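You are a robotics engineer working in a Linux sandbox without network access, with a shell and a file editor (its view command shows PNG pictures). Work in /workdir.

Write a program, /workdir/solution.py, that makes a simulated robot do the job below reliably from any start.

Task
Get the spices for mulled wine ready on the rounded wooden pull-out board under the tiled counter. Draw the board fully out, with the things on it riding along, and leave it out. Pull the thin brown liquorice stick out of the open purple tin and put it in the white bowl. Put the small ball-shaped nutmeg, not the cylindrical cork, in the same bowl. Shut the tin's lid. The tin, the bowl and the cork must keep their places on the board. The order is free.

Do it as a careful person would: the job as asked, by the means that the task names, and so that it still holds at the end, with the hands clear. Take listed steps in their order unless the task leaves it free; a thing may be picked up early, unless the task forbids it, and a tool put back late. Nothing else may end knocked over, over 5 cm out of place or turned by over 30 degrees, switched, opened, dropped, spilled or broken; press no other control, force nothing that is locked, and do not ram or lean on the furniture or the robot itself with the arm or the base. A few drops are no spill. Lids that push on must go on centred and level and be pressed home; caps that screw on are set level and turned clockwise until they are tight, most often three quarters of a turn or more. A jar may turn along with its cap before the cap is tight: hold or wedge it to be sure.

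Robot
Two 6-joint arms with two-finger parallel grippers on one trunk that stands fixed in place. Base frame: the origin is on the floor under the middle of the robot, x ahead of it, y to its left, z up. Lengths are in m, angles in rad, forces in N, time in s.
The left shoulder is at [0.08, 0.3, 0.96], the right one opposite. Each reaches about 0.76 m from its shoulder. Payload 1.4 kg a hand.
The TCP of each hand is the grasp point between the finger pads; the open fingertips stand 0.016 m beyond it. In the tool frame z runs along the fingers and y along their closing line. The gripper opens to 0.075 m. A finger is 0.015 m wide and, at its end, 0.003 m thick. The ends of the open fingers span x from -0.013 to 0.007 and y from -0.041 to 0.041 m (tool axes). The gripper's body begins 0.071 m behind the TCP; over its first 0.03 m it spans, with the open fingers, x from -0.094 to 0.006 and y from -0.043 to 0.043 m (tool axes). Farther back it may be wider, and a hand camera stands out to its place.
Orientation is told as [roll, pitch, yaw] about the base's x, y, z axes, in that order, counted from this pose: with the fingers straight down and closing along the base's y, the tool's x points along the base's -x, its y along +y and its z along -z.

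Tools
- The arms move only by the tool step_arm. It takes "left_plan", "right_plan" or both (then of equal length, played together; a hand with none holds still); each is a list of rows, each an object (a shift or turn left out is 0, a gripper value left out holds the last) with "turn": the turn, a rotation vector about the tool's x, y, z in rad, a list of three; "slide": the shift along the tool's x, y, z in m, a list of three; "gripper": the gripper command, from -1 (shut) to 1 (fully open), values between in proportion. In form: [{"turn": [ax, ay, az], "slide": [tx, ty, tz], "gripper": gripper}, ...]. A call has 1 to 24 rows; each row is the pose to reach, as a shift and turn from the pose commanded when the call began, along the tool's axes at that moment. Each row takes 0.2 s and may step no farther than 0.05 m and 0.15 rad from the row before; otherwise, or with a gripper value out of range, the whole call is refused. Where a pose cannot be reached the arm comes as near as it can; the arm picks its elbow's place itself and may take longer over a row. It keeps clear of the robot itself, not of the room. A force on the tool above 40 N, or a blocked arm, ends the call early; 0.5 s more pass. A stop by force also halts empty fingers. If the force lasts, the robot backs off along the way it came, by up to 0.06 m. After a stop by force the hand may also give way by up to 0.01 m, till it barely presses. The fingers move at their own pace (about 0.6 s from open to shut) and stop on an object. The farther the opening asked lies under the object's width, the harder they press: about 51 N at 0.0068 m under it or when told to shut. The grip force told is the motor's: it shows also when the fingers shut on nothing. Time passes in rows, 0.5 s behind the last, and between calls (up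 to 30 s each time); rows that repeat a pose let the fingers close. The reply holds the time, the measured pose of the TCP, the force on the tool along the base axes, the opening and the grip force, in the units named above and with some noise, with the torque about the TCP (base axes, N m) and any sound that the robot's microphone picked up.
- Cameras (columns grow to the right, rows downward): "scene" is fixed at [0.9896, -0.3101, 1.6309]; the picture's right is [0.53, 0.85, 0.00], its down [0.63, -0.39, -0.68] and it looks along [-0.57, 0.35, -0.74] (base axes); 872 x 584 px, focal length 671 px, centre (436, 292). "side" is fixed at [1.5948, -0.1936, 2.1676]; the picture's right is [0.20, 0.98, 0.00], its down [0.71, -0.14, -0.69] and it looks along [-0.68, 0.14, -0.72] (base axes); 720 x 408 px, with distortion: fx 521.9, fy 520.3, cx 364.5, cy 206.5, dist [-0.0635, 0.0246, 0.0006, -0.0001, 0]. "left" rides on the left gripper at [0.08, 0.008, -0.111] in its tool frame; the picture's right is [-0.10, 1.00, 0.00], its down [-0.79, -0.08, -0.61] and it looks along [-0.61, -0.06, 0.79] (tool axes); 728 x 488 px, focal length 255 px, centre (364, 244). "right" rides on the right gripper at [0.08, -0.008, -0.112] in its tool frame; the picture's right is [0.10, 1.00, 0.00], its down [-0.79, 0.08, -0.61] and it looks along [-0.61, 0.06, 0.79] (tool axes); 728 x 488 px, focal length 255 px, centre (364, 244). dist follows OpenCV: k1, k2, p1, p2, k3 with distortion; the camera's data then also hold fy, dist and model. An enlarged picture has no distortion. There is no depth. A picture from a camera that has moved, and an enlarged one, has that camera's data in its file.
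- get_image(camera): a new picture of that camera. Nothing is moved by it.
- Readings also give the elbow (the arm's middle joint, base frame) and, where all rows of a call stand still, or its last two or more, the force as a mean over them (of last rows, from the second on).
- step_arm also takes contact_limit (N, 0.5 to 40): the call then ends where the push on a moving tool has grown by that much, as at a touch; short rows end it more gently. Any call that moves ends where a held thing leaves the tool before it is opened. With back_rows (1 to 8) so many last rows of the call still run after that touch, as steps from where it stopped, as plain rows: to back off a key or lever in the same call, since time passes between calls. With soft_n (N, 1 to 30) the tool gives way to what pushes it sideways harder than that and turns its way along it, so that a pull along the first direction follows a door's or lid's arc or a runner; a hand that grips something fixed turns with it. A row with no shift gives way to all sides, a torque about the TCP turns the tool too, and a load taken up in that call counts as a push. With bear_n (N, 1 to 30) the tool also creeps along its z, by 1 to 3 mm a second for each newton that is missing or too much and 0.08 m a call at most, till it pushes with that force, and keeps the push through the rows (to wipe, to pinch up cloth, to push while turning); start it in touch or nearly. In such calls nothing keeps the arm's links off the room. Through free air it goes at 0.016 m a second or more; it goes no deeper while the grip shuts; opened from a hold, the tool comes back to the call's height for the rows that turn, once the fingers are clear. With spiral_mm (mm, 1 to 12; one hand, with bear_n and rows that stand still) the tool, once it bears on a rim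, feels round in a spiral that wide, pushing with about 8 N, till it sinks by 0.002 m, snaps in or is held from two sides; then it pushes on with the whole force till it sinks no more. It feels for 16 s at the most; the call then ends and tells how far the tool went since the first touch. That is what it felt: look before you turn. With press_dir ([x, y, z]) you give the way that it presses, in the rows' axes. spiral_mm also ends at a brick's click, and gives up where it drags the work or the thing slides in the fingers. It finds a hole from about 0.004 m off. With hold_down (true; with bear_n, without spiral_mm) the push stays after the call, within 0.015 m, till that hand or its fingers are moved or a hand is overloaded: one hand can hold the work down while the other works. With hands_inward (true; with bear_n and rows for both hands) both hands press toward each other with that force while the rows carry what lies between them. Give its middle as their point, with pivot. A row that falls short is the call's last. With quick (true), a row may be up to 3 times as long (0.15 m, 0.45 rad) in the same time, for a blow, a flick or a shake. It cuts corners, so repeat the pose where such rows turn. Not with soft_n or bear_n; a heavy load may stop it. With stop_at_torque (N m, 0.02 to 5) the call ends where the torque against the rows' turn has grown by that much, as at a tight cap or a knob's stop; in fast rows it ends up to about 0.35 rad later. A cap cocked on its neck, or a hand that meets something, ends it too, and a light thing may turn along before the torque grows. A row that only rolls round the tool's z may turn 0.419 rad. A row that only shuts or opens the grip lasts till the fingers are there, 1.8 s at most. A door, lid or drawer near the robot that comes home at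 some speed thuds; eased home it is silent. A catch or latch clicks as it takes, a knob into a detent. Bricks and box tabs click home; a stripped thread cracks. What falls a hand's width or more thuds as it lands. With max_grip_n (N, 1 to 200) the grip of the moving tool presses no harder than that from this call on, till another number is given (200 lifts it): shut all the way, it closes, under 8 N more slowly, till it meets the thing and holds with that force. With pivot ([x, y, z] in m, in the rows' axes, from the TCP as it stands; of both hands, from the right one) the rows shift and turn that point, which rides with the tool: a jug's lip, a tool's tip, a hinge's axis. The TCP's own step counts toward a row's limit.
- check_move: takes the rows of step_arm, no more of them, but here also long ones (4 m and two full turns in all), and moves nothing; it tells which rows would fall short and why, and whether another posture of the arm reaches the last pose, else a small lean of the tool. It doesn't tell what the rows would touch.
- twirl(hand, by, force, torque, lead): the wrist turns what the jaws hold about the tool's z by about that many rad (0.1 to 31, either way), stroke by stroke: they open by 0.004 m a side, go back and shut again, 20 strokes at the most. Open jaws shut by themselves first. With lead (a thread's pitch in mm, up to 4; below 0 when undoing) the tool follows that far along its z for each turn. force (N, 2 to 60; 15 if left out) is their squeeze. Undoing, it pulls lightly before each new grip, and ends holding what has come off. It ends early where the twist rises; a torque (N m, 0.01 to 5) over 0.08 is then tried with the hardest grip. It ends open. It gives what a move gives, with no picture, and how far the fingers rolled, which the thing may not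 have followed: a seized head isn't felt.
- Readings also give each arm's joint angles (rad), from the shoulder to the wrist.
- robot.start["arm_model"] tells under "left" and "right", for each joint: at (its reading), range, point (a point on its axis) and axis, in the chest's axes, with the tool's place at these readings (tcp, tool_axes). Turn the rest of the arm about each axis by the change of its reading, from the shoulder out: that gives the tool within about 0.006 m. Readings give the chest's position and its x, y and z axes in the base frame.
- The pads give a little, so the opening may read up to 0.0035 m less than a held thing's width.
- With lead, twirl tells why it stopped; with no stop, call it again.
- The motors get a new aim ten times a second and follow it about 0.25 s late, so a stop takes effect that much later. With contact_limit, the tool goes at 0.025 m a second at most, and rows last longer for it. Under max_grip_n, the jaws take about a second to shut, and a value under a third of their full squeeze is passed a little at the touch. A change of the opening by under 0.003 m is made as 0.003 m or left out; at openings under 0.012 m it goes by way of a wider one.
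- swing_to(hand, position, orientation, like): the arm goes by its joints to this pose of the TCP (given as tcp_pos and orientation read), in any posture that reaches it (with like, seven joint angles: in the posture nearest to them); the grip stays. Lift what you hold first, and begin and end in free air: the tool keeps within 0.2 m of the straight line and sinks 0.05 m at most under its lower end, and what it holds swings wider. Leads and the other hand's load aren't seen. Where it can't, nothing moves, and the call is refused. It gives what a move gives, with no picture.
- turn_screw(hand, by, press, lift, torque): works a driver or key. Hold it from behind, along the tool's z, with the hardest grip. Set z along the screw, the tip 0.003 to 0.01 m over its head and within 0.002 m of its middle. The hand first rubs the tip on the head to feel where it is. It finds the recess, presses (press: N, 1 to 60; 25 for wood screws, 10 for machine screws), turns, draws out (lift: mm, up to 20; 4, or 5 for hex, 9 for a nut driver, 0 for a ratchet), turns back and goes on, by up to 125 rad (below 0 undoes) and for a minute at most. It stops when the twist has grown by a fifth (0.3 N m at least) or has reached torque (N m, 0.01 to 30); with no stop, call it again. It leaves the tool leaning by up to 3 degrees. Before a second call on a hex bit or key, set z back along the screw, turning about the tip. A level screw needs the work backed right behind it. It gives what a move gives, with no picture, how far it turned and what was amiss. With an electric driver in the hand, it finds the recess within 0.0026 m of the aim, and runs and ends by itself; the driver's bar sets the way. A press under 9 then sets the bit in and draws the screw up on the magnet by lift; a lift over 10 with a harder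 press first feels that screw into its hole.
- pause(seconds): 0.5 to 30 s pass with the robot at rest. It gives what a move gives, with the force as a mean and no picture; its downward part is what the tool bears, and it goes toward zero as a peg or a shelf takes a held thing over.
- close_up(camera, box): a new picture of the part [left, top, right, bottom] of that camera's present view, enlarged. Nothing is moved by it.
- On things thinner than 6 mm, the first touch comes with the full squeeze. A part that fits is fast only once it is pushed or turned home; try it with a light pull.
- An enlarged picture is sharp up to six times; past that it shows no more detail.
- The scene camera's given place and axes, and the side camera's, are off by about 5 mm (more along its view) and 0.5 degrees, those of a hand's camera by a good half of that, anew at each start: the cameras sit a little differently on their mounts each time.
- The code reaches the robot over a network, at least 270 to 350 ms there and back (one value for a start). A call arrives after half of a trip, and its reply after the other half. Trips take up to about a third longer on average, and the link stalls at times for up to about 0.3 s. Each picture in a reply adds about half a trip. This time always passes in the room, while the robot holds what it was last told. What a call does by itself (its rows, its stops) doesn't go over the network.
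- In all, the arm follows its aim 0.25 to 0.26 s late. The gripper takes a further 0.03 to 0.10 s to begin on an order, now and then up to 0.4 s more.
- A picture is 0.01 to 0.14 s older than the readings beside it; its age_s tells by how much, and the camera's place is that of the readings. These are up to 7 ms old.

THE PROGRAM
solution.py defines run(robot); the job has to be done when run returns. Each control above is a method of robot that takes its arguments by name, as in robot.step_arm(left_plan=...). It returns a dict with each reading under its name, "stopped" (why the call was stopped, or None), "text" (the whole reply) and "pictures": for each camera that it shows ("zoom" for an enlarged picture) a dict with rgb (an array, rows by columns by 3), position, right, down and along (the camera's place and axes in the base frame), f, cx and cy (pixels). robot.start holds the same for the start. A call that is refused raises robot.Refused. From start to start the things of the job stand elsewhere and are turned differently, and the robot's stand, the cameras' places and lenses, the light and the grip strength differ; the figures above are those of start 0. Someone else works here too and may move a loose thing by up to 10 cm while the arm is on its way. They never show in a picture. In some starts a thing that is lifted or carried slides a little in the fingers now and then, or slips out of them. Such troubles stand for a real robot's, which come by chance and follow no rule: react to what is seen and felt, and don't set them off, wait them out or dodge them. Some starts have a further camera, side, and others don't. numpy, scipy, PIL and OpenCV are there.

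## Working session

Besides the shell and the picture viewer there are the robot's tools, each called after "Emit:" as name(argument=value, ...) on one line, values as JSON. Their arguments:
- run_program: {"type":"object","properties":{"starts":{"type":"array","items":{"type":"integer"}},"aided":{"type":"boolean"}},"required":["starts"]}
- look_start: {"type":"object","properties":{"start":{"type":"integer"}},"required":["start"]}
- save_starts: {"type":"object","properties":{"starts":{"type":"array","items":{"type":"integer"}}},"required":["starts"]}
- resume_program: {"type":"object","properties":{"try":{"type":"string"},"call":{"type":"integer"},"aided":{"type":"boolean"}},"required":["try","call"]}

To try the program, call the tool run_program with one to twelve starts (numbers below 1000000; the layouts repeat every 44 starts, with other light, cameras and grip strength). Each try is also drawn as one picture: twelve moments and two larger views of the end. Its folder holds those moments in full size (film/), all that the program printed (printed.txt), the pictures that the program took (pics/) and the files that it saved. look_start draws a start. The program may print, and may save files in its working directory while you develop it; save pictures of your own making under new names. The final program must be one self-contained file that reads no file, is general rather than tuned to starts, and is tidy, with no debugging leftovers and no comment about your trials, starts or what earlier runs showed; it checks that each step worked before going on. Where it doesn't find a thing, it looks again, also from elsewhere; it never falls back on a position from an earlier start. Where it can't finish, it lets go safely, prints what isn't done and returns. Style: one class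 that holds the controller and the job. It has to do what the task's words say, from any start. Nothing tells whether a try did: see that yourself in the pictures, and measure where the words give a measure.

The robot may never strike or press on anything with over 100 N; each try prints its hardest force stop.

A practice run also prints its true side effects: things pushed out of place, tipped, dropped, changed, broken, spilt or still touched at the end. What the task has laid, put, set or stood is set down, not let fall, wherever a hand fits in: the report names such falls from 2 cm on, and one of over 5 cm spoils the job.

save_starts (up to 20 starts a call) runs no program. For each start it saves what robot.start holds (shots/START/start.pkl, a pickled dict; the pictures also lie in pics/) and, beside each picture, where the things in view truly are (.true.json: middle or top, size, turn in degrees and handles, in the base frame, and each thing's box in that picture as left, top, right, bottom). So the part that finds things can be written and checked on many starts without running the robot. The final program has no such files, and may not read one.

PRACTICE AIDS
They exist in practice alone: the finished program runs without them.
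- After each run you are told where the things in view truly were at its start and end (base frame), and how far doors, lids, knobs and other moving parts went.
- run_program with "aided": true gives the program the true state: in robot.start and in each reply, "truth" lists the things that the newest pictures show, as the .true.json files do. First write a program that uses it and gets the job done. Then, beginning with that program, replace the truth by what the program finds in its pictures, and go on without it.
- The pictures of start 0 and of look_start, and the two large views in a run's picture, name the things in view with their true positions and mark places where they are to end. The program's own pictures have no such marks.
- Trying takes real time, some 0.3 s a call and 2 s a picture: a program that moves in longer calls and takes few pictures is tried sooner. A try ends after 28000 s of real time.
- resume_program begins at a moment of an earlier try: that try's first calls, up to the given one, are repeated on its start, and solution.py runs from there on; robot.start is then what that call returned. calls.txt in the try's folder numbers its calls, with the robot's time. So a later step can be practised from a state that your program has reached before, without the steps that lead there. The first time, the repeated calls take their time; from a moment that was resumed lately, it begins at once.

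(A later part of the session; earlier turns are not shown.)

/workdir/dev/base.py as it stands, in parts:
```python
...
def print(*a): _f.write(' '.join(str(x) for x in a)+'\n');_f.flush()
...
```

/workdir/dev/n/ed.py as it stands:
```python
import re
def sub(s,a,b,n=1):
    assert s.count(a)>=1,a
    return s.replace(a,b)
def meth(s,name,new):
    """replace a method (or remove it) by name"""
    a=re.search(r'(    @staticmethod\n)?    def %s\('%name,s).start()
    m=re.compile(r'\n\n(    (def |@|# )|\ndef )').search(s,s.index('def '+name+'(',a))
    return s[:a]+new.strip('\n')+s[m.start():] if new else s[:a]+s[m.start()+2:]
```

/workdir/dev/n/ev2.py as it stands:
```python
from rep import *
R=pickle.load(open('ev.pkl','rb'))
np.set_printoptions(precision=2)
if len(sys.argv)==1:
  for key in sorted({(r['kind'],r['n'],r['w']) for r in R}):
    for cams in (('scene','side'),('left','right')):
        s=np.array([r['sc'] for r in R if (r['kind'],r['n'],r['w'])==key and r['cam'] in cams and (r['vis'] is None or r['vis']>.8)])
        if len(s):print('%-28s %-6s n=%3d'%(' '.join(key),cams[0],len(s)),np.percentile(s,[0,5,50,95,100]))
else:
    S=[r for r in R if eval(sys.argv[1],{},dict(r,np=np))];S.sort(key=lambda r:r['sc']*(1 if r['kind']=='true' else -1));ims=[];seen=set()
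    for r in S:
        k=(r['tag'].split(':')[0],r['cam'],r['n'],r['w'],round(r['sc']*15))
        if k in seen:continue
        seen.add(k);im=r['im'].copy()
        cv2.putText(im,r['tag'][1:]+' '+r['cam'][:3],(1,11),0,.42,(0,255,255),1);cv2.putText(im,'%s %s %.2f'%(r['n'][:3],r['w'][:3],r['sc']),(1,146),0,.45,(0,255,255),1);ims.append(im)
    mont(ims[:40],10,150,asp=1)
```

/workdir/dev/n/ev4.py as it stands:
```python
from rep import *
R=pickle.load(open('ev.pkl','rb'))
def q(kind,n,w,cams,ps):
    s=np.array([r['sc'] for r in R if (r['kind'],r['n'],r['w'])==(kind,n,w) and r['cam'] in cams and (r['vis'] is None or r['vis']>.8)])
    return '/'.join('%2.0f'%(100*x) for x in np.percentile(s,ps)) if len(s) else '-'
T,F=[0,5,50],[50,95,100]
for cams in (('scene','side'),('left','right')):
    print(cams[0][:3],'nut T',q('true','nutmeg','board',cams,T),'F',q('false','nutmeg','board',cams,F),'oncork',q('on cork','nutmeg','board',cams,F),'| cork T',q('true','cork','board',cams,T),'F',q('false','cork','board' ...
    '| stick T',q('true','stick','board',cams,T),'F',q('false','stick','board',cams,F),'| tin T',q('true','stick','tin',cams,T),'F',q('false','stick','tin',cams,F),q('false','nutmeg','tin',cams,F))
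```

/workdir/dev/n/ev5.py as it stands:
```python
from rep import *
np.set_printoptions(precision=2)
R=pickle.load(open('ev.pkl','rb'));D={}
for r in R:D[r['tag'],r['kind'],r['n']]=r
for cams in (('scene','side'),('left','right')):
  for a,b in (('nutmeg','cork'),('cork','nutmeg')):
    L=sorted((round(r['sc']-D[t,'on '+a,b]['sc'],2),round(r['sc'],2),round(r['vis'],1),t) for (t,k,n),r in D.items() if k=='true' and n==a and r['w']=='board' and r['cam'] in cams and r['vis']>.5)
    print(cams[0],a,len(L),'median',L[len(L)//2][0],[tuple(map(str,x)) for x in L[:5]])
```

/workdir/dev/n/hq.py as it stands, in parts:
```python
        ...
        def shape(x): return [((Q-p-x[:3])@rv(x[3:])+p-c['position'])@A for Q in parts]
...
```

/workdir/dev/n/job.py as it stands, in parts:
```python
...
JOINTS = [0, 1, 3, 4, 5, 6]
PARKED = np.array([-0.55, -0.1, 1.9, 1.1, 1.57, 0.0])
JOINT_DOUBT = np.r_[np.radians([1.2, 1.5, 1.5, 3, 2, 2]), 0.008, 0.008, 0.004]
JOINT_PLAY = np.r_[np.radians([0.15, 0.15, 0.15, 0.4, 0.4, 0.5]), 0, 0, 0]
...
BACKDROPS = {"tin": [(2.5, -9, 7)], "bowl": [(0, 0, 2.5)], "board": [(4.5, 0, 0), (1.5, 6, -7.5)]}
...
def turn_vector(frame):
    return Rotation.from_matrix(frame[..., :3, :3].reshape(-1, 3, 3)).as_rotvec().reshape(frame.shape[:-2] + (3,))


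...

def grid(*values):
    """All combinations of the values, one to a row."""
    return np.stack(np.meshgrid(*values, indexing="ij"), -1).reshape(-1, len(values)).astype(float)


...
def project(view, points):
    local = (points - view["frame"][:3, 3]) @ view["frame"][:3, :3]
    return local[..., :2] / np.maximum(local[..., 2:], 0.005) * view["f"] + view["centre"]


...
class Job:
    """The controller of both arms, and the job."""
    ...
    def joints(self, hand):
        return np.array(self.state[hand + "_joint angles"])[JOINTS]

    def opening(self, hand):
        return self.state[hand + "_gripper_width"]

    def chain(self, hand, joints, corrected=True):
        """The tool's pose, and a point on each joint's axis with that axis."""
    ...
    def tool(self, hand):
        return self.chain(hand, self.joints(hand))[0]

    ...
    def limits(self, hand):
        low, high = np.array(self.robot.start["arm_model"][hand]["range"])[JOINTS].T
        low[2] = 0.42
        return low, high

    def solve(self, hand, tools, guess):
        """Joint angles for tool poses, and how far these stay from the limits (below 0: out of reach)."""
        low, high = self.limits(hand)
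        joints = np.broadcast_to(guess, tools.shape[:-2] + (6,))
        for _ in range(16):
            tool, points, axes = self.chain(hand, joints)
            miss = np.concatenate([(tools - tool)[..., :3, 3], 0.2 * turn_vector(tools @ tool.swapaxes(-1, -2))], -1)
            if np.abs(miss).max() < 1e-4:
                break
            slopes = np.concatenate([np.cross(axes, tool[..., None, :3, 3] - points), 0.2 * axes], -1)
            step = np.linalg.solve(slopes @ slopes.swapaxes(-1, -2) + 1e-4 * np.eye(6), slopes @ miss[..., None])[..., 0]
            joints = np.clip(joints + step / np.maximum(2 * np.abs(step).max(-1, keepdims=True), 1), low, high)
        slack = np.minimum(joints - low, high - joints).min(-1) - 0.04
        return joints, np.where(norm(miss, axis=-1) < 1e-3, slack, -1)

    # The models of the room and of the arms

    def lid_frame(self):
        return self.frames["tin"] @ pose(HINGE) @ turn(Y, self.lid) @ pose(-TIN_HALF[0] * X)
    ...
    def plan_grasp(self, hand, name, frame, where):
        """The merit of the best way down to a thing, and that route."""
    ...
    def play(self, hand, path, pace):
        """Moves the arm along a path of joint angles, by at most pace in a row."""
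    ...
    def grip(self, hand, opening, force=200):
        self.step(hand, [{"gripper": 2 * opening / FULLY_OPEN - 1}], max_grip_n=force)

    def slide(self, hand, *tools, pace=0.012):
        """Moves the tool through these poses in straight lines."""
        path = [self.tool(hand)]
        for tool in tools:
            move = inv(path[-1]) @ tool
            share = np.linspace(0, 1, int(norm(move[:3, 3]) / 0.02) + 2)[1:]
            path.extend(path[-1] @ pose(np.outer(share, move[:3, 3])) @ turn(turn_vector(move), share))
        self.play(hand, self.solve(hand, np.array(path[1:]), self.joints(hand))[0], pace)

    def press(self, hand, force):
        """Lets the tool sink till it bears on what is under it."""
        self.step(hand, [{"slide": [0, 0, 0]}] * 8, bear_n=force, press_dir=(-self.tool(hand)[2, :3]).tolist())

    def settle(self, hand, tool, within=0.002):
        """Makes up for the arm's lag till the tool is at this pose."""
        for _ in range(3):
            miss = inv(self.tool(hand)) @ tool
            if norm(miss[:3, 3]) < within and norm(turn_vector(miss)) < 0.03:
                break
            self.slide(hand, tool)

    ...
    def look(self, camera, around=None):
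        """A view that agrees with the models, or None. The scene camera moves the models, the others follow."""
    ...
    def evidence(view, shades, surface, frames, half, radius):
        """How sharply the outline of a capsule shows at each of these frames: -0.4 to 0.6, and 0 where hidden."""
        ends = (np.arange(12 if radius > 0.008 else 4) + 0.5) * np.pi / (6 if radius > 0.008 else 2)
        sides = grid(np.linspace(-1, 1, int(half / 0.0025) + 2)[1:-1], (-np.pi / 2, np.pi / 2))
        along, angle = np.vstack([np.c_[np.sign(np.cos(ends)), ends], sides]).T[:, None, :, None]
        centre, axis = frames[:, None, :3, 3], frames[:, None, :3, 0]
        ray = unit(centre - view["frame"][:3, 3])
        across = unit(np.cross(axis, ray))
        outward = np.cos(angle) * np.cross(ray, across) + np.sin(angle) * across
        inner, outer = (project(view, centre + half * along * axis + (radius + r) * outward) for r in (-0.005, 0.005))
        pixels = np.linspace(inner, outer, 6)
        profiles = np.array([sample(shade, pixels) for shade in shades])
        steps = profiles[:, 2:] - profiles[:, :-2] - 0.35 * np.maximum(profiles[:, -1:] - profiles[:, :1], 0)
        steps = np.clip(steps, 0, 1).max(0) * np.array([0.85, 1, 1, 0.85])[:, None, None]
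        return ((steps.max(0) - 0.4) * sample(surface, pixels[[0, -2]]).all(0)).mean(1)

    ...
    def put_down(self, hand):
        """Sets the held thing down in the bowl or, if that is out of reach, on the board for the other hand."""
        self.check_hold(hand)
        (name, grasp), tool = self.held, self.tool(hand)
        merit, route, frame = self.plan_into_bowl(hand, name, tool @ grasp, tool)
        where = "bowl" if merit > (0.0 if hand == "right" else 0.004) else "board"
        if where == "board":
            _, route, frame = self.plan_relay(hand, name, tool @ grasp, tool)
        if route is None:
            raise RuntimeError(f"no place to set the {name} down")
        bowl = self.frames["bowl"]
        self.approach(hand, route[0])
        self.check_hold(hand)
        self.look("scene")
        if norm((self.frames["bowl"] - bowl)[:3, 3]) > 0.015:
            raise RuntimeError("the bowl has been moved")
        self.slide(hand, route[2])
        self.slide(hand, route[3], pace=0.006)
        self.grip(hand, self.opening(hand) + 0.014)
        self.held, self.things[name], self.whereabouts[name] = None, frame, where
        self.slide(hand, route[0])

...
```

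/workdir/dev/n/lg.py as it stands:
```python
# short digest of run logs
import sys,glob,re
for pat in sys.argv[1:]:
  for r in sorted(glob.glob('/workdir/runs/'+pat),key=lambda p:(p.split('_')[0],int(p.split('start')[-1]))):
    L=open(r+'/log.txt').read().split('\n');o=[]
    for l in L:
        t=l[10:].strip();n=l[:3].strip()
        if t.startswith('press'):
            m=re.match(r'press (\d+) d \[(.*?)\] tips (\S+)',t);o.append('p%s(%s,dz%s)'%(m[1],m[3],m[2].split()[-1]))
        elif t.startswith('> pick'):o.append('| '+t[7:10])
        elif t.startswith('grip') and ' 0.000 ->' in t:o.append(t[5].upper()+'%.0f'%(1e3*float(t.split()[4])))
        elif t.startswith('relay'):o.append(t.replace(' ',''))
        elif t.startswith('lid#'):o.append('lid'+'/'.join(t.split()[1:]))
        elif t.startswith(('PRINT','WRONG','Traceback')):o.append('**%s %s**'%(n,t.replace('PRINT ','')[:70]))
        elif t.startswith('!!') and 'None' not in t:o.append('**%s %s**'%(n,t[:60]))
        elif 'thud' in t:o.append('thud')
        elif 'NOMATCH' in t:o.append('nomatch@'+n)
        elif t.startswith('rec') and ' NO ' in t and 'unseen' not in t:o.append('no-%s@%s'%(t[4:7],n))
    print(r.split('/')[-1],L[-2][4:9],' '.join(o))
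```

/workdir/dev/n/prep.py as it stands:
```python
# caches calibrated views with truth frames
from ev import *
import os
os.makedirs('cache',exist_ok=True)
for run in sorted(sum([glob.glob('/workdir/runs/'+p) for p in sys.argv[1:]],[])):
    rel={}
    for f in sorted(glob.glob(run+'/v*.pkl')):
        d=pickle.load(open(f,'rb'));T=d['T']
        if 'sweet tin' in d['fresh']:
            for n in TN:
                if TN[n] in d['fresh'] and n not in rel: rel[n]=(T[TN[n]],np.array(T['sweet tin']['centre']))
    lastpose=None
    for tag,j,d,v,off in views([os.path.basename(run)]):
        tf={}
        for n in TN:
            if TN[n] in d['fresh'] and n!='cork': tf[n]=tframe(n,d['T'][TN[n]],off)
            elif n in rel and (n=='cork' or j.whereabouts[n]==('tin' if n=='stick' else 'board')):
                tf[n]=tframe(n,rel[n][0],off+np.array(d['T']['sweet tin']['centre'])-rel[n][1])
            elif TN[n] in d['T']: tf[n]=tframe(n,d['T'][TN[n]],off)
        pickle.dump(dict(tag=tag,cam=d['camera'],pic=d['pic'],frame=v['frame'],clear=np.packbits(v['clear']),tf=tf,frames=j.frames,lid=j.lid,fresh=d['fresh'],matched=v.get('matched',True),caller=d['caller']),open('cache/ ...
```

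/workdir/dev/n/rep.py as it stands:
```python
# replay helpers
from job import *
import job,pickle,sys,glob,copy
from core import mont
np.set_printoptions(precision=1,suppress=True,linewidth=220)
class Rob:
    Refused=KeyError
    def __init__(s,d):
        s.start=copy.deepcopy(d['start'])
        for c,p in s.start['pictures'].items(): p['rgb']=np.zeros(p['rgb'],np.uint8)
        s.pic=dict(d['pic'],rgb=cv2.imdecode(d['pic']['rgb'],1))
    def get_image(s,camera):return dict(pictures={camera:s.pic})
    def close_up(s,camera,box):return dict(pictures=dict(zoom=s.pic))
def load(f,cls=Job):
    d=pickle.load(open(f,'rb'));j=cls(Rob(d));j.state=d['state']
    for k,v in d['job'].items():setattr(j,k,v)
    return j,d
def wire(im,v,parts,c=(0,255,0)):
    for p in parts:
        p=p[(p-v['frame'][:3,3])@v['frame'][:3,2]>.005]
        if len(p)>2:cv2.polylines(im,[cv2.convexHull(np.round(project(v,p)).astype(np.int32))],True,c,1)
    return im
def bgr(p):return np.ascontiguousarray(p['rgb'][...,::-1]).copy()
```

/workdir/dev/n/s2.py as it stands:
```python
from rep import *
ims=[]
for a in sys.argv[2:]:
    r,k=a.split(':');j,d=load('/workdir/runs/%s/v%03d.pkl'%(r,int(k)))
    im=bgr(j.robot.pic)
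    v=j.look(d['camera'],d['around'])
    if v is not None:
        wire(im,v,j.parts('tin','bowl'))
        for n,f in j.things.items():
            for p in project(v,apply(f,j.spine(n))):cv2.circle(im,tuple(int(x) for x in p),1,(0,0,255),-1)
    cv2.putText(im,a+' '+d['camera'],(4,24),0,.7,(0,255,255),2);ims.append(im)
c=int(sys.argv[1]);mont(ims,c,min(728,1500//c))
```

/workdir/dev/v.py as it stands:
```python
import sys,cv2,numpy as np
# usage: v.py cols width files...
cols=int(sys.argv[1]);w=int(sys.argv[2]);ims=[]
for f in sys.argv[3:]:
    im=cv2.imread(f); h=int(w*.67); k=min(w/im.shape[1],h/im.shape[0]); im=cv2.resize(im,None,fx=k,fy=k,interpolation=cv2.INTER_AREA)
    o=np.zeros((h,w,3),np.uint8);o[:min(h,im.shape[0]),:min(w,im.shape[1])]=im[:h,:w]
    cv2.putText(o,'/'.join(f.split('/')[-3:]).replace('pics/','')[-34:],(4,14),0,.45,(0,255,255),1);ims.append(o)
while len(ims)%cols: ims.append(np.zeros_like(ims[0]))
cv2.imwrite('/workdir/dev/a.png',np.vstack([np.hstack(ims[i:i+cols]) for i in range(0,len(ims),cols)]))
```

```bash
cd /workdir/dev/n; python3 lg.py '014_*'; for s in 3 4 8; do echo "== $s"; grep -n "" ../../runs/014_start$s/log.txt | sed -n '/> locate stick/,/arm was stopped/p' | head -24 | cut -d: -f2- | cut -c1-150; done
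```

```text
014_start3 321.1 R0 R31 | sti **64 !! left stopped in row 22 (left hand): the arm was blocked (** **64 the left arm was stopped: stopped in row 22 (left hand): the arm was b** nomatch@67 **67 WRONG stick** | sti nomatch@71 no-sti@71 no-sti@72 no-sti@73 **73 the stick isn't where the left hand can take it** | sti p2(803.2,dz-12.2) L9 relay11 lid110/109.9 R0 thud p12(869.6,dz-13.4) lid0/-0.0 | nut p2(795.0,dz-13.2) R22 no-sti@151 | sti p2(796.1,dz-13.5) R9 lid0/-0.0 **184 Done.**
014_start4 295.1 R30 | sti **51 !! left stopped in row 18 (left hand): the force on the tool** **51 the left arm was stopped: stopped in row 18 (left hand): the force on ** nomatch@54 no-sti@54 no-sti@56 no-sti@57 no-sti@61 no-sti@65 no-sti@68 | sti p2(802.7,dz-12.3) L9 relay15 **94 !! left stopped in row 12 (left hand): the force on the tool** **94 the left arm was stopped: stopped in row 12 (left hand): the force on ** relay6 lid110/108.6 R0 thud p12(873.5,dz-2.4) lid0/-0.0 | nut p2(799.1,dz-5.7) R19 | sti p2(796.7,dz-12.6) R9 lid0/-0.0 **173 Done.**
014_start5 203.6 R28 | sti p2(800.3,dz-17.5) R9 lid110/110.0 R0 thud p12(869.4,dz-6.9) lid0/-0.0 | nut p2(800.1,dz-7.7) R24 lid0/-0.0 **119 Done.**
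014_start6 454.1 **5 WRONG nutmeg** R30 | sti no-cor@51 **53 !! left stopped in row 14 (left hand): the arm was blocked (** **53 the left arm was stopped: stopped in row 14 (left hand): the arm was b** nomatch@56 no-cor@56 no-sti@56 **58 WRONG stick** | sti nomatch@61 nomatch@64 nomatch@67 nomatch@70 nomatch@73 nomatch@75 **77 the left camera doesn't make out the tin** **78 WRONG stick** | sti nomatch@81 nomatch@85 nomatch@88 nomatch@91 nomatch@95 nomatch@98 **100 the left camera doesn't make out the tin** **101 WRONG stick** | sti nomatch@104 nomatch@107 nomatch@110 nomatch@115 nomatch@118 nomatch@120 **122 the left camera doesn't make out the tin** **123 WRONG stick** | sti nomatch@126 nomatch@130 nomatch@133 nomatch@137 nomatch@140 nomatch@142 **144 the left camera doesn't make out the tin** **145 WRONG stick** | sti nomatch@148 nomatch@152 nomatch@155 nomatch@158 nomatch@161 nomatch@163 **165 the left camera doesn't make out the tin** | sti no-cor@172 p2(802.4,dz-23.5) L9 relay14 lid110/110.0 R0 thud p12(869.8,dz-3.3) lid0/-0.0 **204 WRONG nutmeg** | nut **204 no hand can get at the nutmeg** | nut p2(798.9,dz-14.5) R18 no-sti@231 | sti p2(801.7,dz-7.1) R9 lid0/-0.0 **265 Done.**
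014_start8 270.1 no-nut@5 R30 | sti **52 !! left stopped in row 1 (left hand): the arm was blocked (h** **52 the left arm was stopped: stopped in row 1 (left hand): the arm was bl** nomatch@55 | sti nomatch@59 nomatch@64 p2(804.8,dz-11.3) L9 relay20 lid110/110.0 R0 thud p12(873.8,dz-6.8) lid0/-0.0 | nut p2(800.9,dz-2.4) R18 no-sti@124 | sti nomatch@134 p2(801.2,dz-1.5) R9 lid0/-0.0 **160 Done.**
014_start10 189.2 R28 | sti p2(807.3,dz-14.) R9 lid110/110.0 R0 thud p12(872.5,dz-8.6) lid0/-0.0 | nut p2(801.1,dz-2.6) R20 lid0/-0.0 **112 Done.**
== 3
 52  76.8  > locate stick
 54  81.5   look#9 scene 76/76 True dtin [-0.4  0.1] off [ 6.2 -2.6]
 54  81.5     rec stick tin tin:0.39 bow:-0.11 boa:0.27 err [ 5. -4.  0.] dyaw -1 
 54  81.5  > pick stick
 54  81.5   plan right stick tin -inf 
 54  81.5   plan left stick tin 6 tilt 34
 54  81.5   bowlplan left -inf
 57  88.0   look#10 left 119/119 OK d [ 5.1 -9.2  3.6] [ 1.7 -2.5 -0.6] err [ 0.9  0.1 -0.3 -1.3  2.4 -1.3] [-0.1 -6.7  0.2]
 59  90.3   look#11 left 145/154 OK d [-0.2  0.   0.3] [ 0.4  0.2 -0.1] err [ 0.9  0.1 -0.4 -0.9  2.6 -1.5] [ 0.4 -8.4  0.6]
 60  92.4   grip left 0.026 -> 0.0260 F [ 0.2 -0.3  1.9]
 60  92.4   plan left stick tin 6 tilt 34
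 63  97.2   look#12 left 193/215 OK d [ 0.6  5.  -0.7] [-0.4 -0.6 -0.2] err [ 0.   0.3 -0.3 -1.7  1.9 -2.3] [-4.8 -9.   1.2]
 63  97.2     rec stick tin nears:0.45 tin:0.46 bow:0.00 boa:0.14 err [ 9. -9.  0.] dyaw -0 
 64 103.7   !! left stopped in row 22 (left hand): the arm was blocked (hand on something outside); the commanded pose is now the measured one [] F [-
 64 103.7  PRINT the left arm was stopped: stopped in row 22 (left hand): the arm was blocked (hand on something outside); the commanded pose is now t
 66 106.9  > locate stick
 67 106.9   look#13 left 14/157 NOMATCH d [0. 0. 0.] [ 0. -0. -0.] err [ 0.   0.3 -0.3 -1.7  1.9 -2.3] [-4.8 -9.   1.2]
 67 106.9     rec stick tin nears:0.38 err [ 38. -42.   0.] dyaw 2 
 67 106.9   WRONG stick
 67 106.9  > pick stick
 67 106.9   plan right stick tin -inf 
 67 106.9   plan left stick tin -15 tilt 43
 67 106.9   bowlplan left -inf
 68 110.0   grip left 0.026 -> 0.0260 F [ 0.  -0.2 -0.1]
== 4
 38  56.6  > locate stick
 40  61.1   look#7 scene 55/66 True dtin [ 0.2 -0.1] off [ 7.9 -0. ]
 40  61.1     rec stick tin tin:0.42 bow:-0.08 boa:0.20 err [-7.  8.  0.] dyaw -5 
 40  61.1  > pick stick
 40  61.1   plan right stick tin -24 tilt 42
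 40  61.1   bowlplan right 12
 40  61.1   plan left stick tin 7 tilt 34
 40  61.1   bowlplan left -inf
 42  67.0   look#8 left 92/114 OK d [  0.1  12.2 -17.1] [ 3.9  2.2 -0.7] err [-0.2  1.1  0.8  2.   1.2 -1.9] [ 3.1  1.8 -0.3]
 44  69.2   look#9 left 127/139 OK d [0.9 2.  0.8] [0.3 0.6 0.5] err [-0.5  1.1  0.5  3.   1.2 -1.7] [ 5.1 -0.2  0.2]
 45  71.3   grip left 0.026 -> 0.0262 F [-3.9  3.8 -4.7]
 45  71.3   plan left stick tin 8 tilt 28
 50  78.9   look#10 left 175/212 OK d [2.3 3.4 2.3] [-0.1  1.3  0.1] err [-1.   1.   0.4  4.2  0.3 -1.6] [ 9.9 -1.3  2.8]
 50  78.9     rec stick tin nears:0.55 err [ 6. -5.  0.] dyaw -0 
 51  84.0   !! left stopped in row 18 (left hand): the force on the tool passed its limit at 40 N (the readings are from after the stop); the commande
 51  84.0  PRINT the left arm was stopped: stopped in row 18 (left hand): the force on the tool passed its limit at 40 N (the readings are from after 
 53  87.1  > locate stick
 54  87.1   look#11 left 8/143 NOMATCH d [0. 0. 0.] [-0. -0.  0.] err [-1.   1.   0.4  4.2  0.3 -1.6] [ 9.9 -1.3  2.8]
 54  87.1     rec stick NO nears:0.00  
 55  92.5   travel left gap 10 (ends 10 140) miss [-1.9 -0.1  3.9]
 56  92.5   look#12 scene 54/60 True dtin [-13.5  65.8] off [23.3 41.8]
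 56  92.5     rec stick NO nears:0.00  
 57  92.5   look#13 side 200/249 True dtin [0. 0.] off [23.3 41.8]
 57  92.5     rec stick NO nears:0.01  
== 8
 37  53.7  > locate stick
 39  58.5   look#8 scene 90/110 True dtin [ 0.8 -0.3] off [-0.8  6.4]
 39  58.5     rec stick tin tin:0.59 bow:-0.09 boa:0.17 err [-5.  6.  0.] dyaw -1 
 39  58.5  > pick stick
 39  58.5   plan right stick tin -13 tilt 22
 39  58.5   bowlplan right 14
 39  58.5   plan left stick tin 11 tilt 21
 39  58.5   bowlplan left -inf
 42  65.3   look#9 left 88/104 OK d [-1.9  0.8 15.7] [ 0.2 -3.2 -1.8] err [ 0.5 -1.3 -0.7 -0.5  1.  -2. ] [-2.6  1.   0.7]
 46  70.0   look#10 left 136/143 OK d [-2.9 -1.9 -0.8] [-0.3  0.3 -0.4] err [ 0.6 -1.1 -0.7 -0.7  0.5 -2.1] [-4.9  1.7  1.4]
 47  72.0   grip left 0.026 -> 0.0262 F [-0.1  0.6 -1.6]
 47  72.0   plan left stick tin 11 tilt 21
 48  76.1   travel left gap 31 (ends 91 31) miss [ 2.   0.3 12.8]
 50  77.6   look#11 left 178/190 OK d [ -4.8   7.6 -10.6] [ 0.4 -1.6 -0.6] err [ 0.5  0.3 -0.8 -3.2  1.3 -3.2] [-20.   10.1   1.7]
 50  77.6     rec stick tin nears:0.52 err [ 4. -4.  0.] dyaw 1 
 52  83.5   !! left stopped in row 1 (left hand): the arm was blocked (hand on something outside); the commanded pose is now the measured one [] F [-1
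 52  83.5  PRINT the left arm was stopped: stopped in row 1 (left hand): the arm was blocked (hand on something outside); the commanded pose is now th
 54  86.2  > locate stick
 55  86.2   look#12 left 14/82 NOMATCH d [0. 0. 0.] [-0. -0. -0.] err [ 0.5  0.3 -0.8 -3.2  1.3 -3.2] [-20.   10.1   1.7]
 55  86.2     rec stick tin nears:0.30 err [ 20. -35.   0.] dyaw -6 
 55  86.2  > pick stick
 55  86.2   plan right stick tin -inf 
 55  86.2   plan left stick tin 4 tilt 34
 55  86.2   bowlplan left -inf
```

```bash
cd /workdir/dev/n; cat > s4.py <<'E'
from rep import *
np.set_printoptions(precision=2)
for r,k in (('014_start3',12),('014_start4',10),('014_start8',11)):
    j,d=load('/workdir/runs/%s/v%03d.pkl'%(r,k));h='left'
    route=j.plan_grasp(h,'stick',j.things['stick'],'tin')[1]
    print(r,'q',j.joints(h),'lim',*j.limits(h))
    print(' tool-route0',(j.tool(h)-route[0])[:3,3]*1e3,np.degrees(turn_vector(inv(j.tool(h))@route[0])))
    j.look(h)
    q,sl=j.solve(h,route,j.joints(h));print(q,sl)
E
python3 s4.py; sed -n 60,66p ../../runs/014_start3/calls.txt; python3 ../v.py 3 500 ../../runs/014_start3/film/0[3-5]*.png; ls ../../runs/014_start3/film/
```

```text
014_start3 q [ 0.39  1.07  0.6   0.93  1.31 -0.3 ] lim [-2.58 -1.54  0.42 -1.54  0.03 -2.06] [3.02 2.06 3.05 1.54 3.11 2.06]
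 tool-route0 [ 0.04 -0.67 -2.03] [-0.08  0.08  0.14]
[[ 0.4   1.13  0.47  1.01  1.32 -0.29]
 [ 0.4   1.12  0.61  0.88  1.32 -0.29]
 [ 0.41  1.15  0.66  0.8   1.32 -0.29]
 [ 0.41  1.18  0.69  0.74  1.32 -0.29]] [0.01 0.15 0.2  0.23]
014_start4 q [ 0.57  1.05  0.5   1.02  1.41 -0.24] lim [-2.58 -1.54  0.42 -1.54  0.03 -2.06] [3.02 2.06 3.05 1.54 3.11 2.06]
 tool-route0 [ 1.23 -1.23 11.85] [ 0.3   1.2  -0.34]
[[ 0.59  1.01  0.63  0.93  1.43 -0.24]
 [ 0.59  1.02  0.74  0.81  1.43 -0.24]
 [ 0.59  1.05  0.79  0.73  1.43 -0.23]
 [ 0.59  1.08  0.83  0.67  1.43 -0.23]] [0.17 0.28 0.33 0.37]
014_start8 q [ 0.55  1.04  0.65  1.14  1.47 -0.2 ] lim [-2.58 -1.54  0.42 -1.54  0.03 -2.06] [3.02 2.06 3.05 1.54 3.11 2.06]
 tool-route0 [ 1.08 -1.81 -0.74] [-0.18  0.19 -0.27]
[[ 0.55  1.46  0.42  1.54  1.46 -0.24]
 [ 0.55  1.18  0.44  1.22  1.46 -0.18]
 [ 0.55  1.16  0.57  1.11  1.46 -0.18]
 [ 0.55  1.18  0.65  1.03  1.46 -0.18]] [-1.   -0.02  0.11  0.19]
60 92.4 s step_arm
61 96.2 s step_arm
62 97.2 s step_arm
63 97.7 s get_image
64 103.7 s step_arm
65 105.0 s step_arm
66 106.9 s step_arm
00_0s.png
01_18s.png
02_41s.png
03_57s.png
04_81s.png
05_98s.png
06_124s.png
07_150s.png
08_191s.png
09_229s.png
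10_285s.png
11_325s.png
```

View /workdir/dev/a.png

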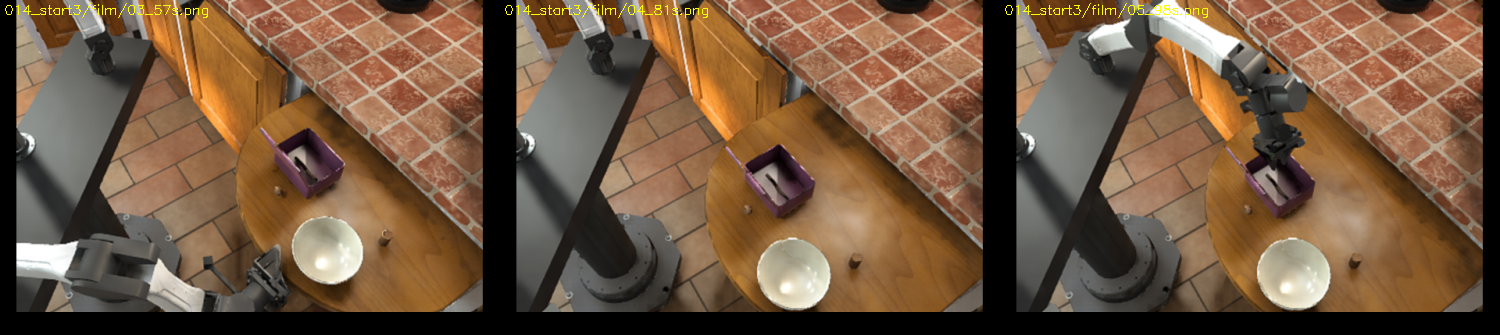

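```bash
cd /workdir; cat > solution.py <<'E'
import sys; sys.path.insert(0, '/workdir/dev/n')
from job import *
def run(robot):
    np.set_printoptions(precision=3,suppress=True,linewidth=200)
    j=Job(robot);h='left';print(robot.start['arm_model'][h]['range'])
    j.limits=lambda h:np.array(robot.start["arm_model"][h]["range"])[JOINTS].T
    for e in (.6,.45,.38,.3,.22,.15):
        j.play(h,[np.array([0,.6,e,.9,1.57,0])],.03)
        print(e,j.joints(h),(j.tool(h)-j.chain(h,np.array([0,.6,e,.9,1.57,0]))[0])[:3,3],[l[:250] for l in j.state['text'].split('\n') if 'reach' in l])
E
```

```text
(no output)
```

Emit:
run_program(starts=[3], aided=true)

```text
start 3: the program ran to its end; ended at 10 s after 6 calls; force stops 0; side effects: none; picture: runs/015_start3/film.png
truly, at the start (base frame, m): pull-out board middle [0.905, 0.179, 0.786], slid to 0.05 (shut 0.0, open 0.2); liquorice root middle [0.704, 0.138, 0.809], turned -45.0 degrees; soup bowl middle [0.77, -0.084, 0.83], turned 51.0 degrees; nutmeg middle [0.646, 0.064, 0.809], turned -57.0 degrees; sweet tin lid middle [0.652, 0.087, 0.918], turned to 110.0 degrees (shut 0.0, open 110.0); sweet tin middle [0.707, 0.141, 0.832], turned 135.0 degrees
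truly, at the end (base frame, m): pull-out board middle [0.905, 0.179, 0.786], slid to 0.05 (shut 0.0, open 0.2); liquorice root middle [0.704, 0.138, 0.809], turned -45.0 degrees; soup bowl middle [0.77, -0.084, 0.83], turned 51.0 degrees; nutmeg middle [0.646, 0.064, 0.809], turned -57.0 degrees; sweet tin lid middle [0.652, 0.087, 0.918], turned to 110.0 degrees (shut 0.0, open 110.0)
truly, parts that move: pull-out board slides from 0 (shut) to 200 (open) mm: 50 at the start, 50 to 50 on the way, 50 at the end; sweet tin lid turns from 0 (shut) to 110 (open) degrees: 110 at the start, 110 to 110 on the way, 110 at the end
[[-2.58309, 3.01942], [-1.53589, 2.05949], [0.0, 0.0], [0.03491, 3.05433], [-1.53589, 1.53589], [0.03491, 3.10669], [-2.05949, 2.05949]]
0.6 [-0.002  0.586  0.625  0.89   1.573  0.   ] [-0.002  0.002 -0.   ] []
0.45 [0.    0.637 0.368 0.944 1.567 0.   ] [ 0.    -0.     0.003] []
0.38 [0.    0.607 0.4   0.89  1.569 0.   ] [ 0.005 -0.    -0.009] []
0.3 [0.002 0.571 0.342 0.876 1.569 0.   ] [-0.003 -0.001  0.005] []
0.22 [0.    0.55  0.342 0.841 1.567 0.   ] [ 0.003 -0.    -0.006] []
0.15 [0.    0.511 0.272 0.82  1.567 0.002] [-0.01  -0.001  0.019] []
```

```bash
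cd /workdir/dev/n; grep -h " press " ../../runs/014_*/log.txt | cut -c10-100; grep -h -B3 -A1 "WRONG nutmeg" ../../runs/014_start6/log.txt | cut -c1-130;  grep -h "rec nutmeg" ../../runs/014_start8/log.txt | cut -c1-130; python3 s2.py 3 014_start6:3 014_start6:4 014_start8:3
```

```text
   press 2 d [  2.2   1.5 -14. ] tips 807.3 F [1.  1.4 4.7]
   press 12 d [14.7 11.2 -8.6] tips 872.5 F [ 1.1 -1.3  4.7]
   press 2 d [ 1.1  0.6 -2.6] tips 801.1 F [ 1.  -1.   5.1]
   press 2 d [ -0.7  -1.  -12.2] tips 803.2 F [ 3.4 -1.1  4. ]
   press 12 d [ 11.6   8.2 -13.4] tips 869.6 F [ 1.  -0.1  3.6]
   press 2 d [  0.2   1.3 -13.2] tips 795.0 F [5.7 1.6 4.4]
   press 2 d [  1.2   0.1 -13.5] tips 796.1 F [3.2 1.7 4.7]
   press 2 d [  0.7  -0.4 -12.3] tips 802.7 F [ 1.7 -1.1  4.4]
   press 12 d [16.  11.6 -2.4] tips 873.5 F [-0.1 -1.4  5.6]
   press 2 d [-0.4  1.  -5.7] tips 799.1 F [0.1 0.4 5. ]
   press 2 d [  0.9   1.  -12.6] tips 796.7 F [0.3 0.7 4.1]
   press 2 d [ -0.1   1.2 -17.5] tips 800.3 F [-7.7 -8.2  2. ]
   press 12 d [15.2 13.9 -6.9] tips 869.4 F [0.6 0.  4.8]
   press 2 d [ 0.2  0.2 -7.7] tips 800.1 F [-1.1 -1.1  5.5]
   press 2 d [  0.   -0.  -23.5] tips 802.4 F [ 8.8 -3.7  3.9]
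   press 12 d [14.7 13.6 -3.3] tips 869.8 F [0.8 0.  5.7]
   press 2 d [ -1.3   0.5 -14.5] tips 798.9 F [-1.2 -0.9  5. ]
   press 2 d [ 0.6  0.9 -7.1] tips 801.7 F [3.  3.6 4.1]
   press 2 d [ -0.5  -0.3 -11.3] tips 804.8 F [ 4.8 -0.6  4.8]
   press 12 d [14.7 13.  -6.8] tips 873.8 F [ 0.3 -0.4  5.2]
   press 2 d [ 0.7  1.7 -2.4] tips 800.9 F [-1.3 -0.8  5.6]
   press 2 d [ 0.9  1.1 -1.5] tips 801.2 F [0.7 2.8 4. ]
  5   4.1   look#3 scene 87/92 True dtin [-0.1  0.3] off [ -2.9 -13.1]
  5   4.1     rec cork NO boa:0.42 nearn:0.59  (unseen)
  5   4.1     rec nutmeg board tin:0.34 bow:-0.34 boa:0.59 nearc:0.43 err [240. -92.   1.] 
  5   4.1   WRONG nutmeg
  7  11.2   look#4 right 123/143 OK d [  1.3 -10.8  -0. ] [-2.4 -0.8  2.3] err [-0.1 -0.2  0.   0.6  0.3 -3.5] [ 1.  -5.3 -0. ]
--
204 355.7   look#60 scene 93/101 True dtin [-0.5  0.8] off [-5.6 -9.2]
204 355.7     rec cork NO boa:0.33  (unseen)
204 355.7     rec nutmeg board nearn:0.59 tin:0.16 bow:-0.29 boa:0.59 nearc:0.57 err [247. -94.   1.] 
204 355.7   WRONG nutmeg
204 355.7  > pick nutmeg
  5   4.2     rec nutmeg NO tin:0.23 bow:-0.28 boa:0.24  
  6   4.2     rec nutmeg board tin:0.18 bow:0.00 boa:0.60 nearc:0.44 err [-1.  1.  1.] 
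 98 165.9     rec nutmeg board nearn:0.48 tin:0.00 bow:-0.26 boa:0.48 nearc:0.34 err [-2. -2.  1.] 
105 180.5     rec nutmeg board nearn:0.55 tin:0.02 bow:0.00 boa:0.55 nearc:0.25 err [-2. -4.  1.] 
123 211.3     rec nutmeg bowl nearn:0.56 tin:0.00 bow:0.56 boa:0.12 err [-1. -7.  5.] 
159 270.1     rec nutmeg bowl nearn:0.36 tin:-0.04 bow:0.37 boa:0.21 err [  4. -10.   6.] 
```

View /workdir/dev/a.png

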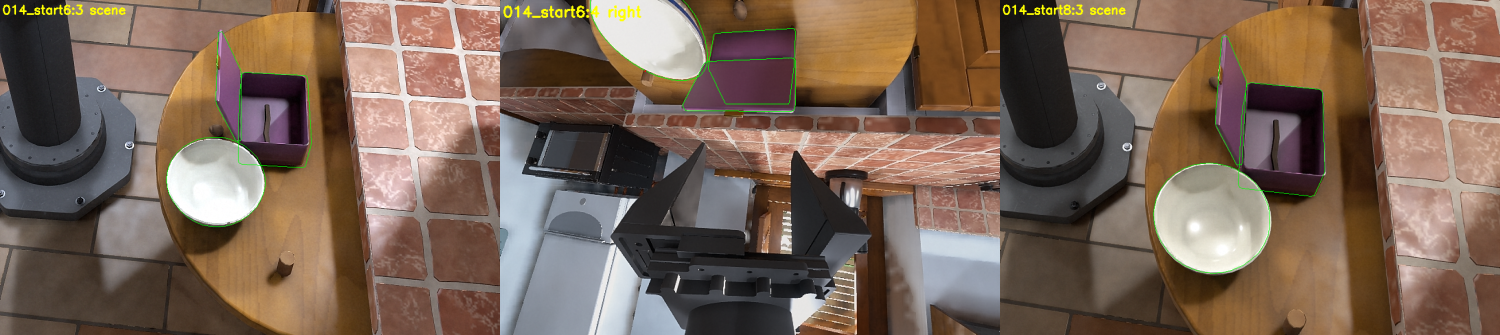

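```bash
cd /workdir/dev/n; cat > e3.py <<'E'
from ed import *
s=open('job.py').read()
s=sub(s,"        low[2] = 0.42\n","        low[2] = ELBOW_STRAIGHT\n")
s=sub(s,'''JOINT_DOUBT =''','''ELBOW_STRAIGHT, JOINT_RESERVE = 0.28, np.array([0.04, 0.04, 0.16, 0.04, 0.04, 0.04])
JOINT_DOUBT =''')
s=meth(s,'solve','''
    def solve(self, hand, tools, guess):
        """The joint angles that come nearest to tool poses, and what they have to spare (below 0: out of reach)."""
        low, high = self.limits(hand)
        joints = np.broadcast_to(guess, tools.shape[:-2] + (6,))
        for _ in range(16):
            tool, points, axes = self.chain(hand, joints)
            miss = np.concatenate([(tools - tool)[..., :3, 3], 0.2 * turn_vector(tools @ tool.swapaxes(-1, -2))], -1)
            if np.abs(miss).max() < 1e-4:
                break
            slopes = np.concatenate([np.cross(axes, tool[..., None, :3, 3] - points), 0.2 * axes], -1)
            step = least_step(slopes, miss)
            stuck = np.where(step < 0, joints <= low, joints >= high)
            step = least_step(slopes * ~stuck[..., None], miss)
            joints = np.clip(joints + step / np.maximum(2 * np.abs(step).max(-1, keepdims=True), 1), low, high)
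        slack = (np.minimum(joints - low, high - joints) - JOINT_RESERVE).min(-1)
        return joints, np.where(norm(miss, axis=-1) < 1e-3, slack, -1)
''')
s=sub(s,'''def grid(''','''def least_step(slopes, miss):
    """The damped least-squares step that makes up for a miss."""
    return np.linalg.solve(slopes @ slopes.swapaxes(-1, -2) + 1e-4 * np.eye(6), slopes @ miss[..., None])[..., 0]


def grid(''')
s=sub(s,'''        self.play(hand, self.solve(hand, np.array(path[1:]), self.joints(hand))[0], pace)
''','''        path = np.array(path[1:])
        joints = self.solve(hand, path, self.joints(hand))[0]
        if norm((self.chain(hand, joints)[0] - path)[:, :3, 3], axis=1).max() > 0.02:
            raise RuntimeError(f"the {hand} arm doesn't reach that far")
        self.play(hand, joints, pace)
''')
s=sub(s,'''        outward = np.cos(angle) * np.cross(ray, across) + np.sin(angle) * across
        inner, outer = (project(view, centre + half * along * axis + (radius + r) * outward) for r in (-0.005, 0.005))
        pixels = np.linspace(inner, outer, 6)
''','''        lengthwise, sidewise = np.cos(angle) * np.cross(ray, across), np.sin(angle) * across
        if half > radius / 2:
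            squash = np.abs((ray * axis).sum(-1, keepdims=True))
            rim = centre + (half + radius) * along * axis + radius * (squash * lengthwise + sidewise)
        else:
            rim = centre + radius * (lengthwise + sidewise)
        pixels = np.linspace(*(project(view, rim + off * (lengthwise + sidewise)) for off in (-0.005, 0.005)), 6)
''')
s=sub(s,'''"""How sharply the outline of a capsule shows at each of these frames: -0.4 to 0.6, and 0 where hidden."""''','''"""How sharply a ball's or a rod's outline shows at each of these frames: -0.4 to 0.6, 0 where hidden."""''')
s=sub(s,'''        self.slide(hand, route[3], pace=0.006)
        self.grip(hand, self.opening(hand) + 0.014)''','''        self.slide(hand, route[3], pace=0.006)
        self.settle(hand, route[3], 0.004)
        self.grip(hand, self.opening(hand) + 0.014)''')
s=sub(s,'''[{"slide": [0, 0, 0]}] * 8''','''[{"slide": [0, 0, 0]}] * 10''')
open('job.py','w').write(s)
E
python3 e3.py; python3 s4.py | tail -5; export OMP_NUM_THREADS=1 OPENBLAS_NUM_THREADS=1; python3 prep.py '014_*'; cd cache; ls | wc -l; for r in 3:13 4:11 6:11 8:12; do s=${r%:*}; for f in 014_$s-*; do k=${f#*-}; k=${k%.pkl}; if [ $((10#$k)) -ge ${r#*:} ] && [ $s != 8 ]; then rm $f; fi; done; done; ls | wc -l; cd ..
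cat > var.py <<'E'
from job import *
import job,os
class A(Job):
    def search(s,view,name,where,near=None):
        b=BACKDROPS['board']
        if name=='cork':BACKDROPS['board']=b+eval(os.environ['C'])
        try:return Job.search(s,view,name,where,near)
        finally:BACKDROPS['board']=b
E
for c in "[]" "[(-4.5,0,0)]" "[(-4.5,0,0),(-1.5,-6,7.5)]"; do echo $c; C=$c python3 ev3.py A; python3 ev4.py; python3 ev5.py | cut -c1-200; done
```

```text
 tool-route0 [ 1.08 -1.81 -0.74] [-0.18  0.19 -0.27]
[[ 0.55  1.2   0.28  1.35  1.46 -0.18]
 [ 0.55  1.18  0.44  1.22  1.46 -0.18]
 [ 0.55  1.16  0.57  1.11  1.46 -0.18]
 [ 0.55  1.18  0.65  1.03  1.46 -0.18]] [-1.    0.    0.13  0.21]
349
233
[]
sce nut T 29/40/55 F 20/35/45 oncork 51/59/60 | cork T 21/36/58 F 11/23/45 onnut 15/27/30 | stick T 54/55/60 F 20/29/46 | tin T 38/41/49 F  9/24/34  7/28/49
lef nut T 26/47/60 F 15/27/44 oncork 30/38/39 | cork T 11/17/38 F 10/22/31 onnut 20/28/32 | stick T 48/55/60 F 17/34/48 | tin T 47/47/52 F  5/22/30  5/23/30
scene nutmeg 54 median 0.33 [('0.13', '0.3', '0.7', '013_1:025'), ('0.13', '0.3', '0.8', '013_7:003'), ('0.14', '0.2', '0.6', '014_6:007'), ('0.15', '0.33', '0.6', '013_1:023'), ('0.15', '0.39', '0.8'
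scene cork 86 median 0.02 [('-0.25', '0.35', '1.0', '014_6:003'), ('-0.15', '0.29', '0.5', '014_5:022'), ('-0.15', '0.29', '0.5', '014_5:023'), ('-0.15', '0.43', '1.0', '014_5:003'), ('-0.14', '0.29',
left nutmeg 46 median 0.37 [('0.12', '0.26', '0.5', '014_8:018'), ('0.19', '0.35', '0.6', '013_1:004'), ('0.22', '0.32', '0.8', '013_9:005'), ('0.25', '0.42', '1.0', '013_18:020'), ('0.25', '0.57', '1
left cork 31 median 0.07 [('-0.08', '0.17', '0.9', '013_22:030'), ('-0.06', '0.25', '0.7', '014_10:016'), ('-0.05', '0.27', '1.0', '013_18:027'), ('-0.02', '0.26', '0.6', '013_2:005'), ('-0.01', '0.11
[(-4.5,0,0)]
sce nut T 29/40/55 F 20/35/45 oncork 51/59/60 | cork T 23/36/58 F 11/25/45 onnut 15/27/30 | stick T 54/55/60 F 20/29/46 | tin T 38/41/49 F  9/24/34  7/28/49
lef nut T 26/47/60 F 15/27/44 oncork 30/38/39 | cork T 10/17/38 F 11/25/32 onnut 20/28/32 | stick T 48/55/60 F 17/34/48 | tin T 47/47/52 F  5/22/30  5/23/30
scene nutmeg 54 median 0.33 [('0.12', '0.2', '0.6', '014_6:007'), ('0.15', '0.3', '0.8', '013_7:003'), ('0.15', '0.33', '0.6', '013_1:023'), ('0.15', '0.39', '0.8', '013_7:023'), ('0.16', '0.4', '0.7'
scene cork 86 median 0.02 [('-0.25', '0.35', '1.0', '014_6:003'), ('-0.16', '0.28', '0.5', '014_5:022'), ('-0.14', '0.44', '1.0', '014_5:003'), ('-0.13', '0.31', '0.5', '014_5:026'), ('-0.13', '0.32',
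left nutmeg 46 median 0.35 [('0.13', '0.26', '0.5', '014_8:018'), ('0.21', '0.35', '0.7', '013_7:005'), ('0.22', '0.32', '0.8', '013_9:005'), ('0.24', '0.38', '0.6', '013_22:017'), ('0.25', '0.42', '1
left cork 31 median 0.07 [('-0.08', '0.17', '0.9', '013_22:030'), ('-0.06', '0.24', '0.7', '014_10:016'), ('-0.05', '0.27', '1.0', '013_18:027'), ('-0.03', '0.1', '1.0', '014_5:009'), ('-0.01', '0.25'
[(-4.5,0,0),(-1.5,-6,7.5)]
sce nut T 29/40/55 F 20/35/45 oncork 51/59/60 | cork T 24/38/58 F 14/28/45 onnut 17/28/31 | stick T 54/55/60 F 20/29/46 | tin T 38/41/49 F  9/24/34  7/28/49
lef nut T 26/47/60 F 15/27/44 oncork 30/38/39 | cork T 11/17/38 F 13/26/32 onnut 23/30/34 | stick T 48/55/60 F 17/34/48 | tin T 47/47/52 F  5/22/30  5/23/30
scene nutmeg 54 median 0.32 [('0.12', '0.2', '0.6', '014_6:007'), ('0.12', '0.39', '0.8', '013_7:023'), ('0.12', '0.4', '0.7', '013_7:025'), ('0.15', '0.3', '0.8', '013_7:003'), ('0.15', '0.33', '0.6'
scene cork 86 median 0.03 [('-0.22', '0.38', '1.0', '014_6:003'), ('-0.16', '0.28', '0.5', '014_5:022'), ('-0.14', '0.44', '1.0', '014_5:003'), ('-0.13', '0.31', '0.5', '014_5:026'), ('-0.13', '0.32',
left nutmeg 46 median 0.33 [('0.12', '0.26', '0.5', '014_8:018'), ('0.2', '0.35', '0.7', '013_7:005'), ('0.21', '0.32', '0.8', '013_9:005'), ('0.23', '0.57', '1.0', '014_10:017'), ('0.24', '0.38', '0.
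left cork 31 median 0.07 [('-0.08', '0.17', '0.9', '013_22:030'), ('-0.06', '0.24', '0.7', '014_10:016'), ('-0.05', '0.27', '1.0', '013_18:027'), ('-0.01', '0.11', '1.0', '014_5:009'), ('-0.01', '0.25
```

```bash
cd /workdir/dev/n; python3 - <<'E'
import pickle,glob
S={}
for r in glob.glob('/workdir/runs/01[34]_*'):
    d=pickle.load(open(sorted(glob.glob(r+'/v*.pkl'))[-1],'rb'));print(r[14:],[d['T'][k]['size'] for k in('cork','nutmeg','liquorice root') if k in d['T']])
E
export OMP_NUM_THREADS=1 OPENBLAS_NUM_THREADS=1; python3 ev3.py Job; python3 ev2.py "(kind=='true' and n=='cork' and sc<.45 and vis>.8) or (kind=='false' and sc>.37)"
```

```text
014_start6 [[0.023, 0.023, 0.042], [0.026, 0.02, 0.019], [0.085, 0.01, 0.01]]
014_start3 [[0.023, 0.023, 0.042], [0.026, 0.02, 0.019], [0.085, 0.01, 0.01]]
013_start22 [[0.023, 0.023, 0.042], [0.026, 0.02, 0.019], [0.085, 0.01, 0.01]]
014_start5 [[0.023, 0.023, 0.042], [0.026, 0.02, 0.019], [0.085, 0.01, 0.01]]
014_start8 [[0.023, 0.023, 0.042], [0.026, 0.02, 0.019], [0.085, 0.01, 0.01]]
013_start18 [[0.023, 0.023, 0.042], [0.026, 0.02, 0.019], [0.085, 0.01, 0.01]]
013_start7 [[0.023, 0.023, 0.042], [0.026, 0.02, 0.019], [0.085, 0.01, 0.01]]
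014_start10 [[0.023, 0.023, 0.042], [0.026, 0.02, 0.019], [0.085, 0.01, 0.01]]
014_start4 [[0.023, 0.023, 0.042], [0.026, 0.02, 0.019], [0.085, 0.01, 0.01]]
013_start9 [[0.023, 0.023, 0.042], [0.026, 0.02, 0.019], [0.085, 0.01, 0.01]]
013_start2 [[0.023, 0.023, 0.042], [0.026, 0.02, 0.019], [0.085, 0.01, 0.01]]
013_start1 [[0.023, 0.023, 0.042], [0.026, 0.02, 0.019], [0.085, 0.01, 0.01]]
```

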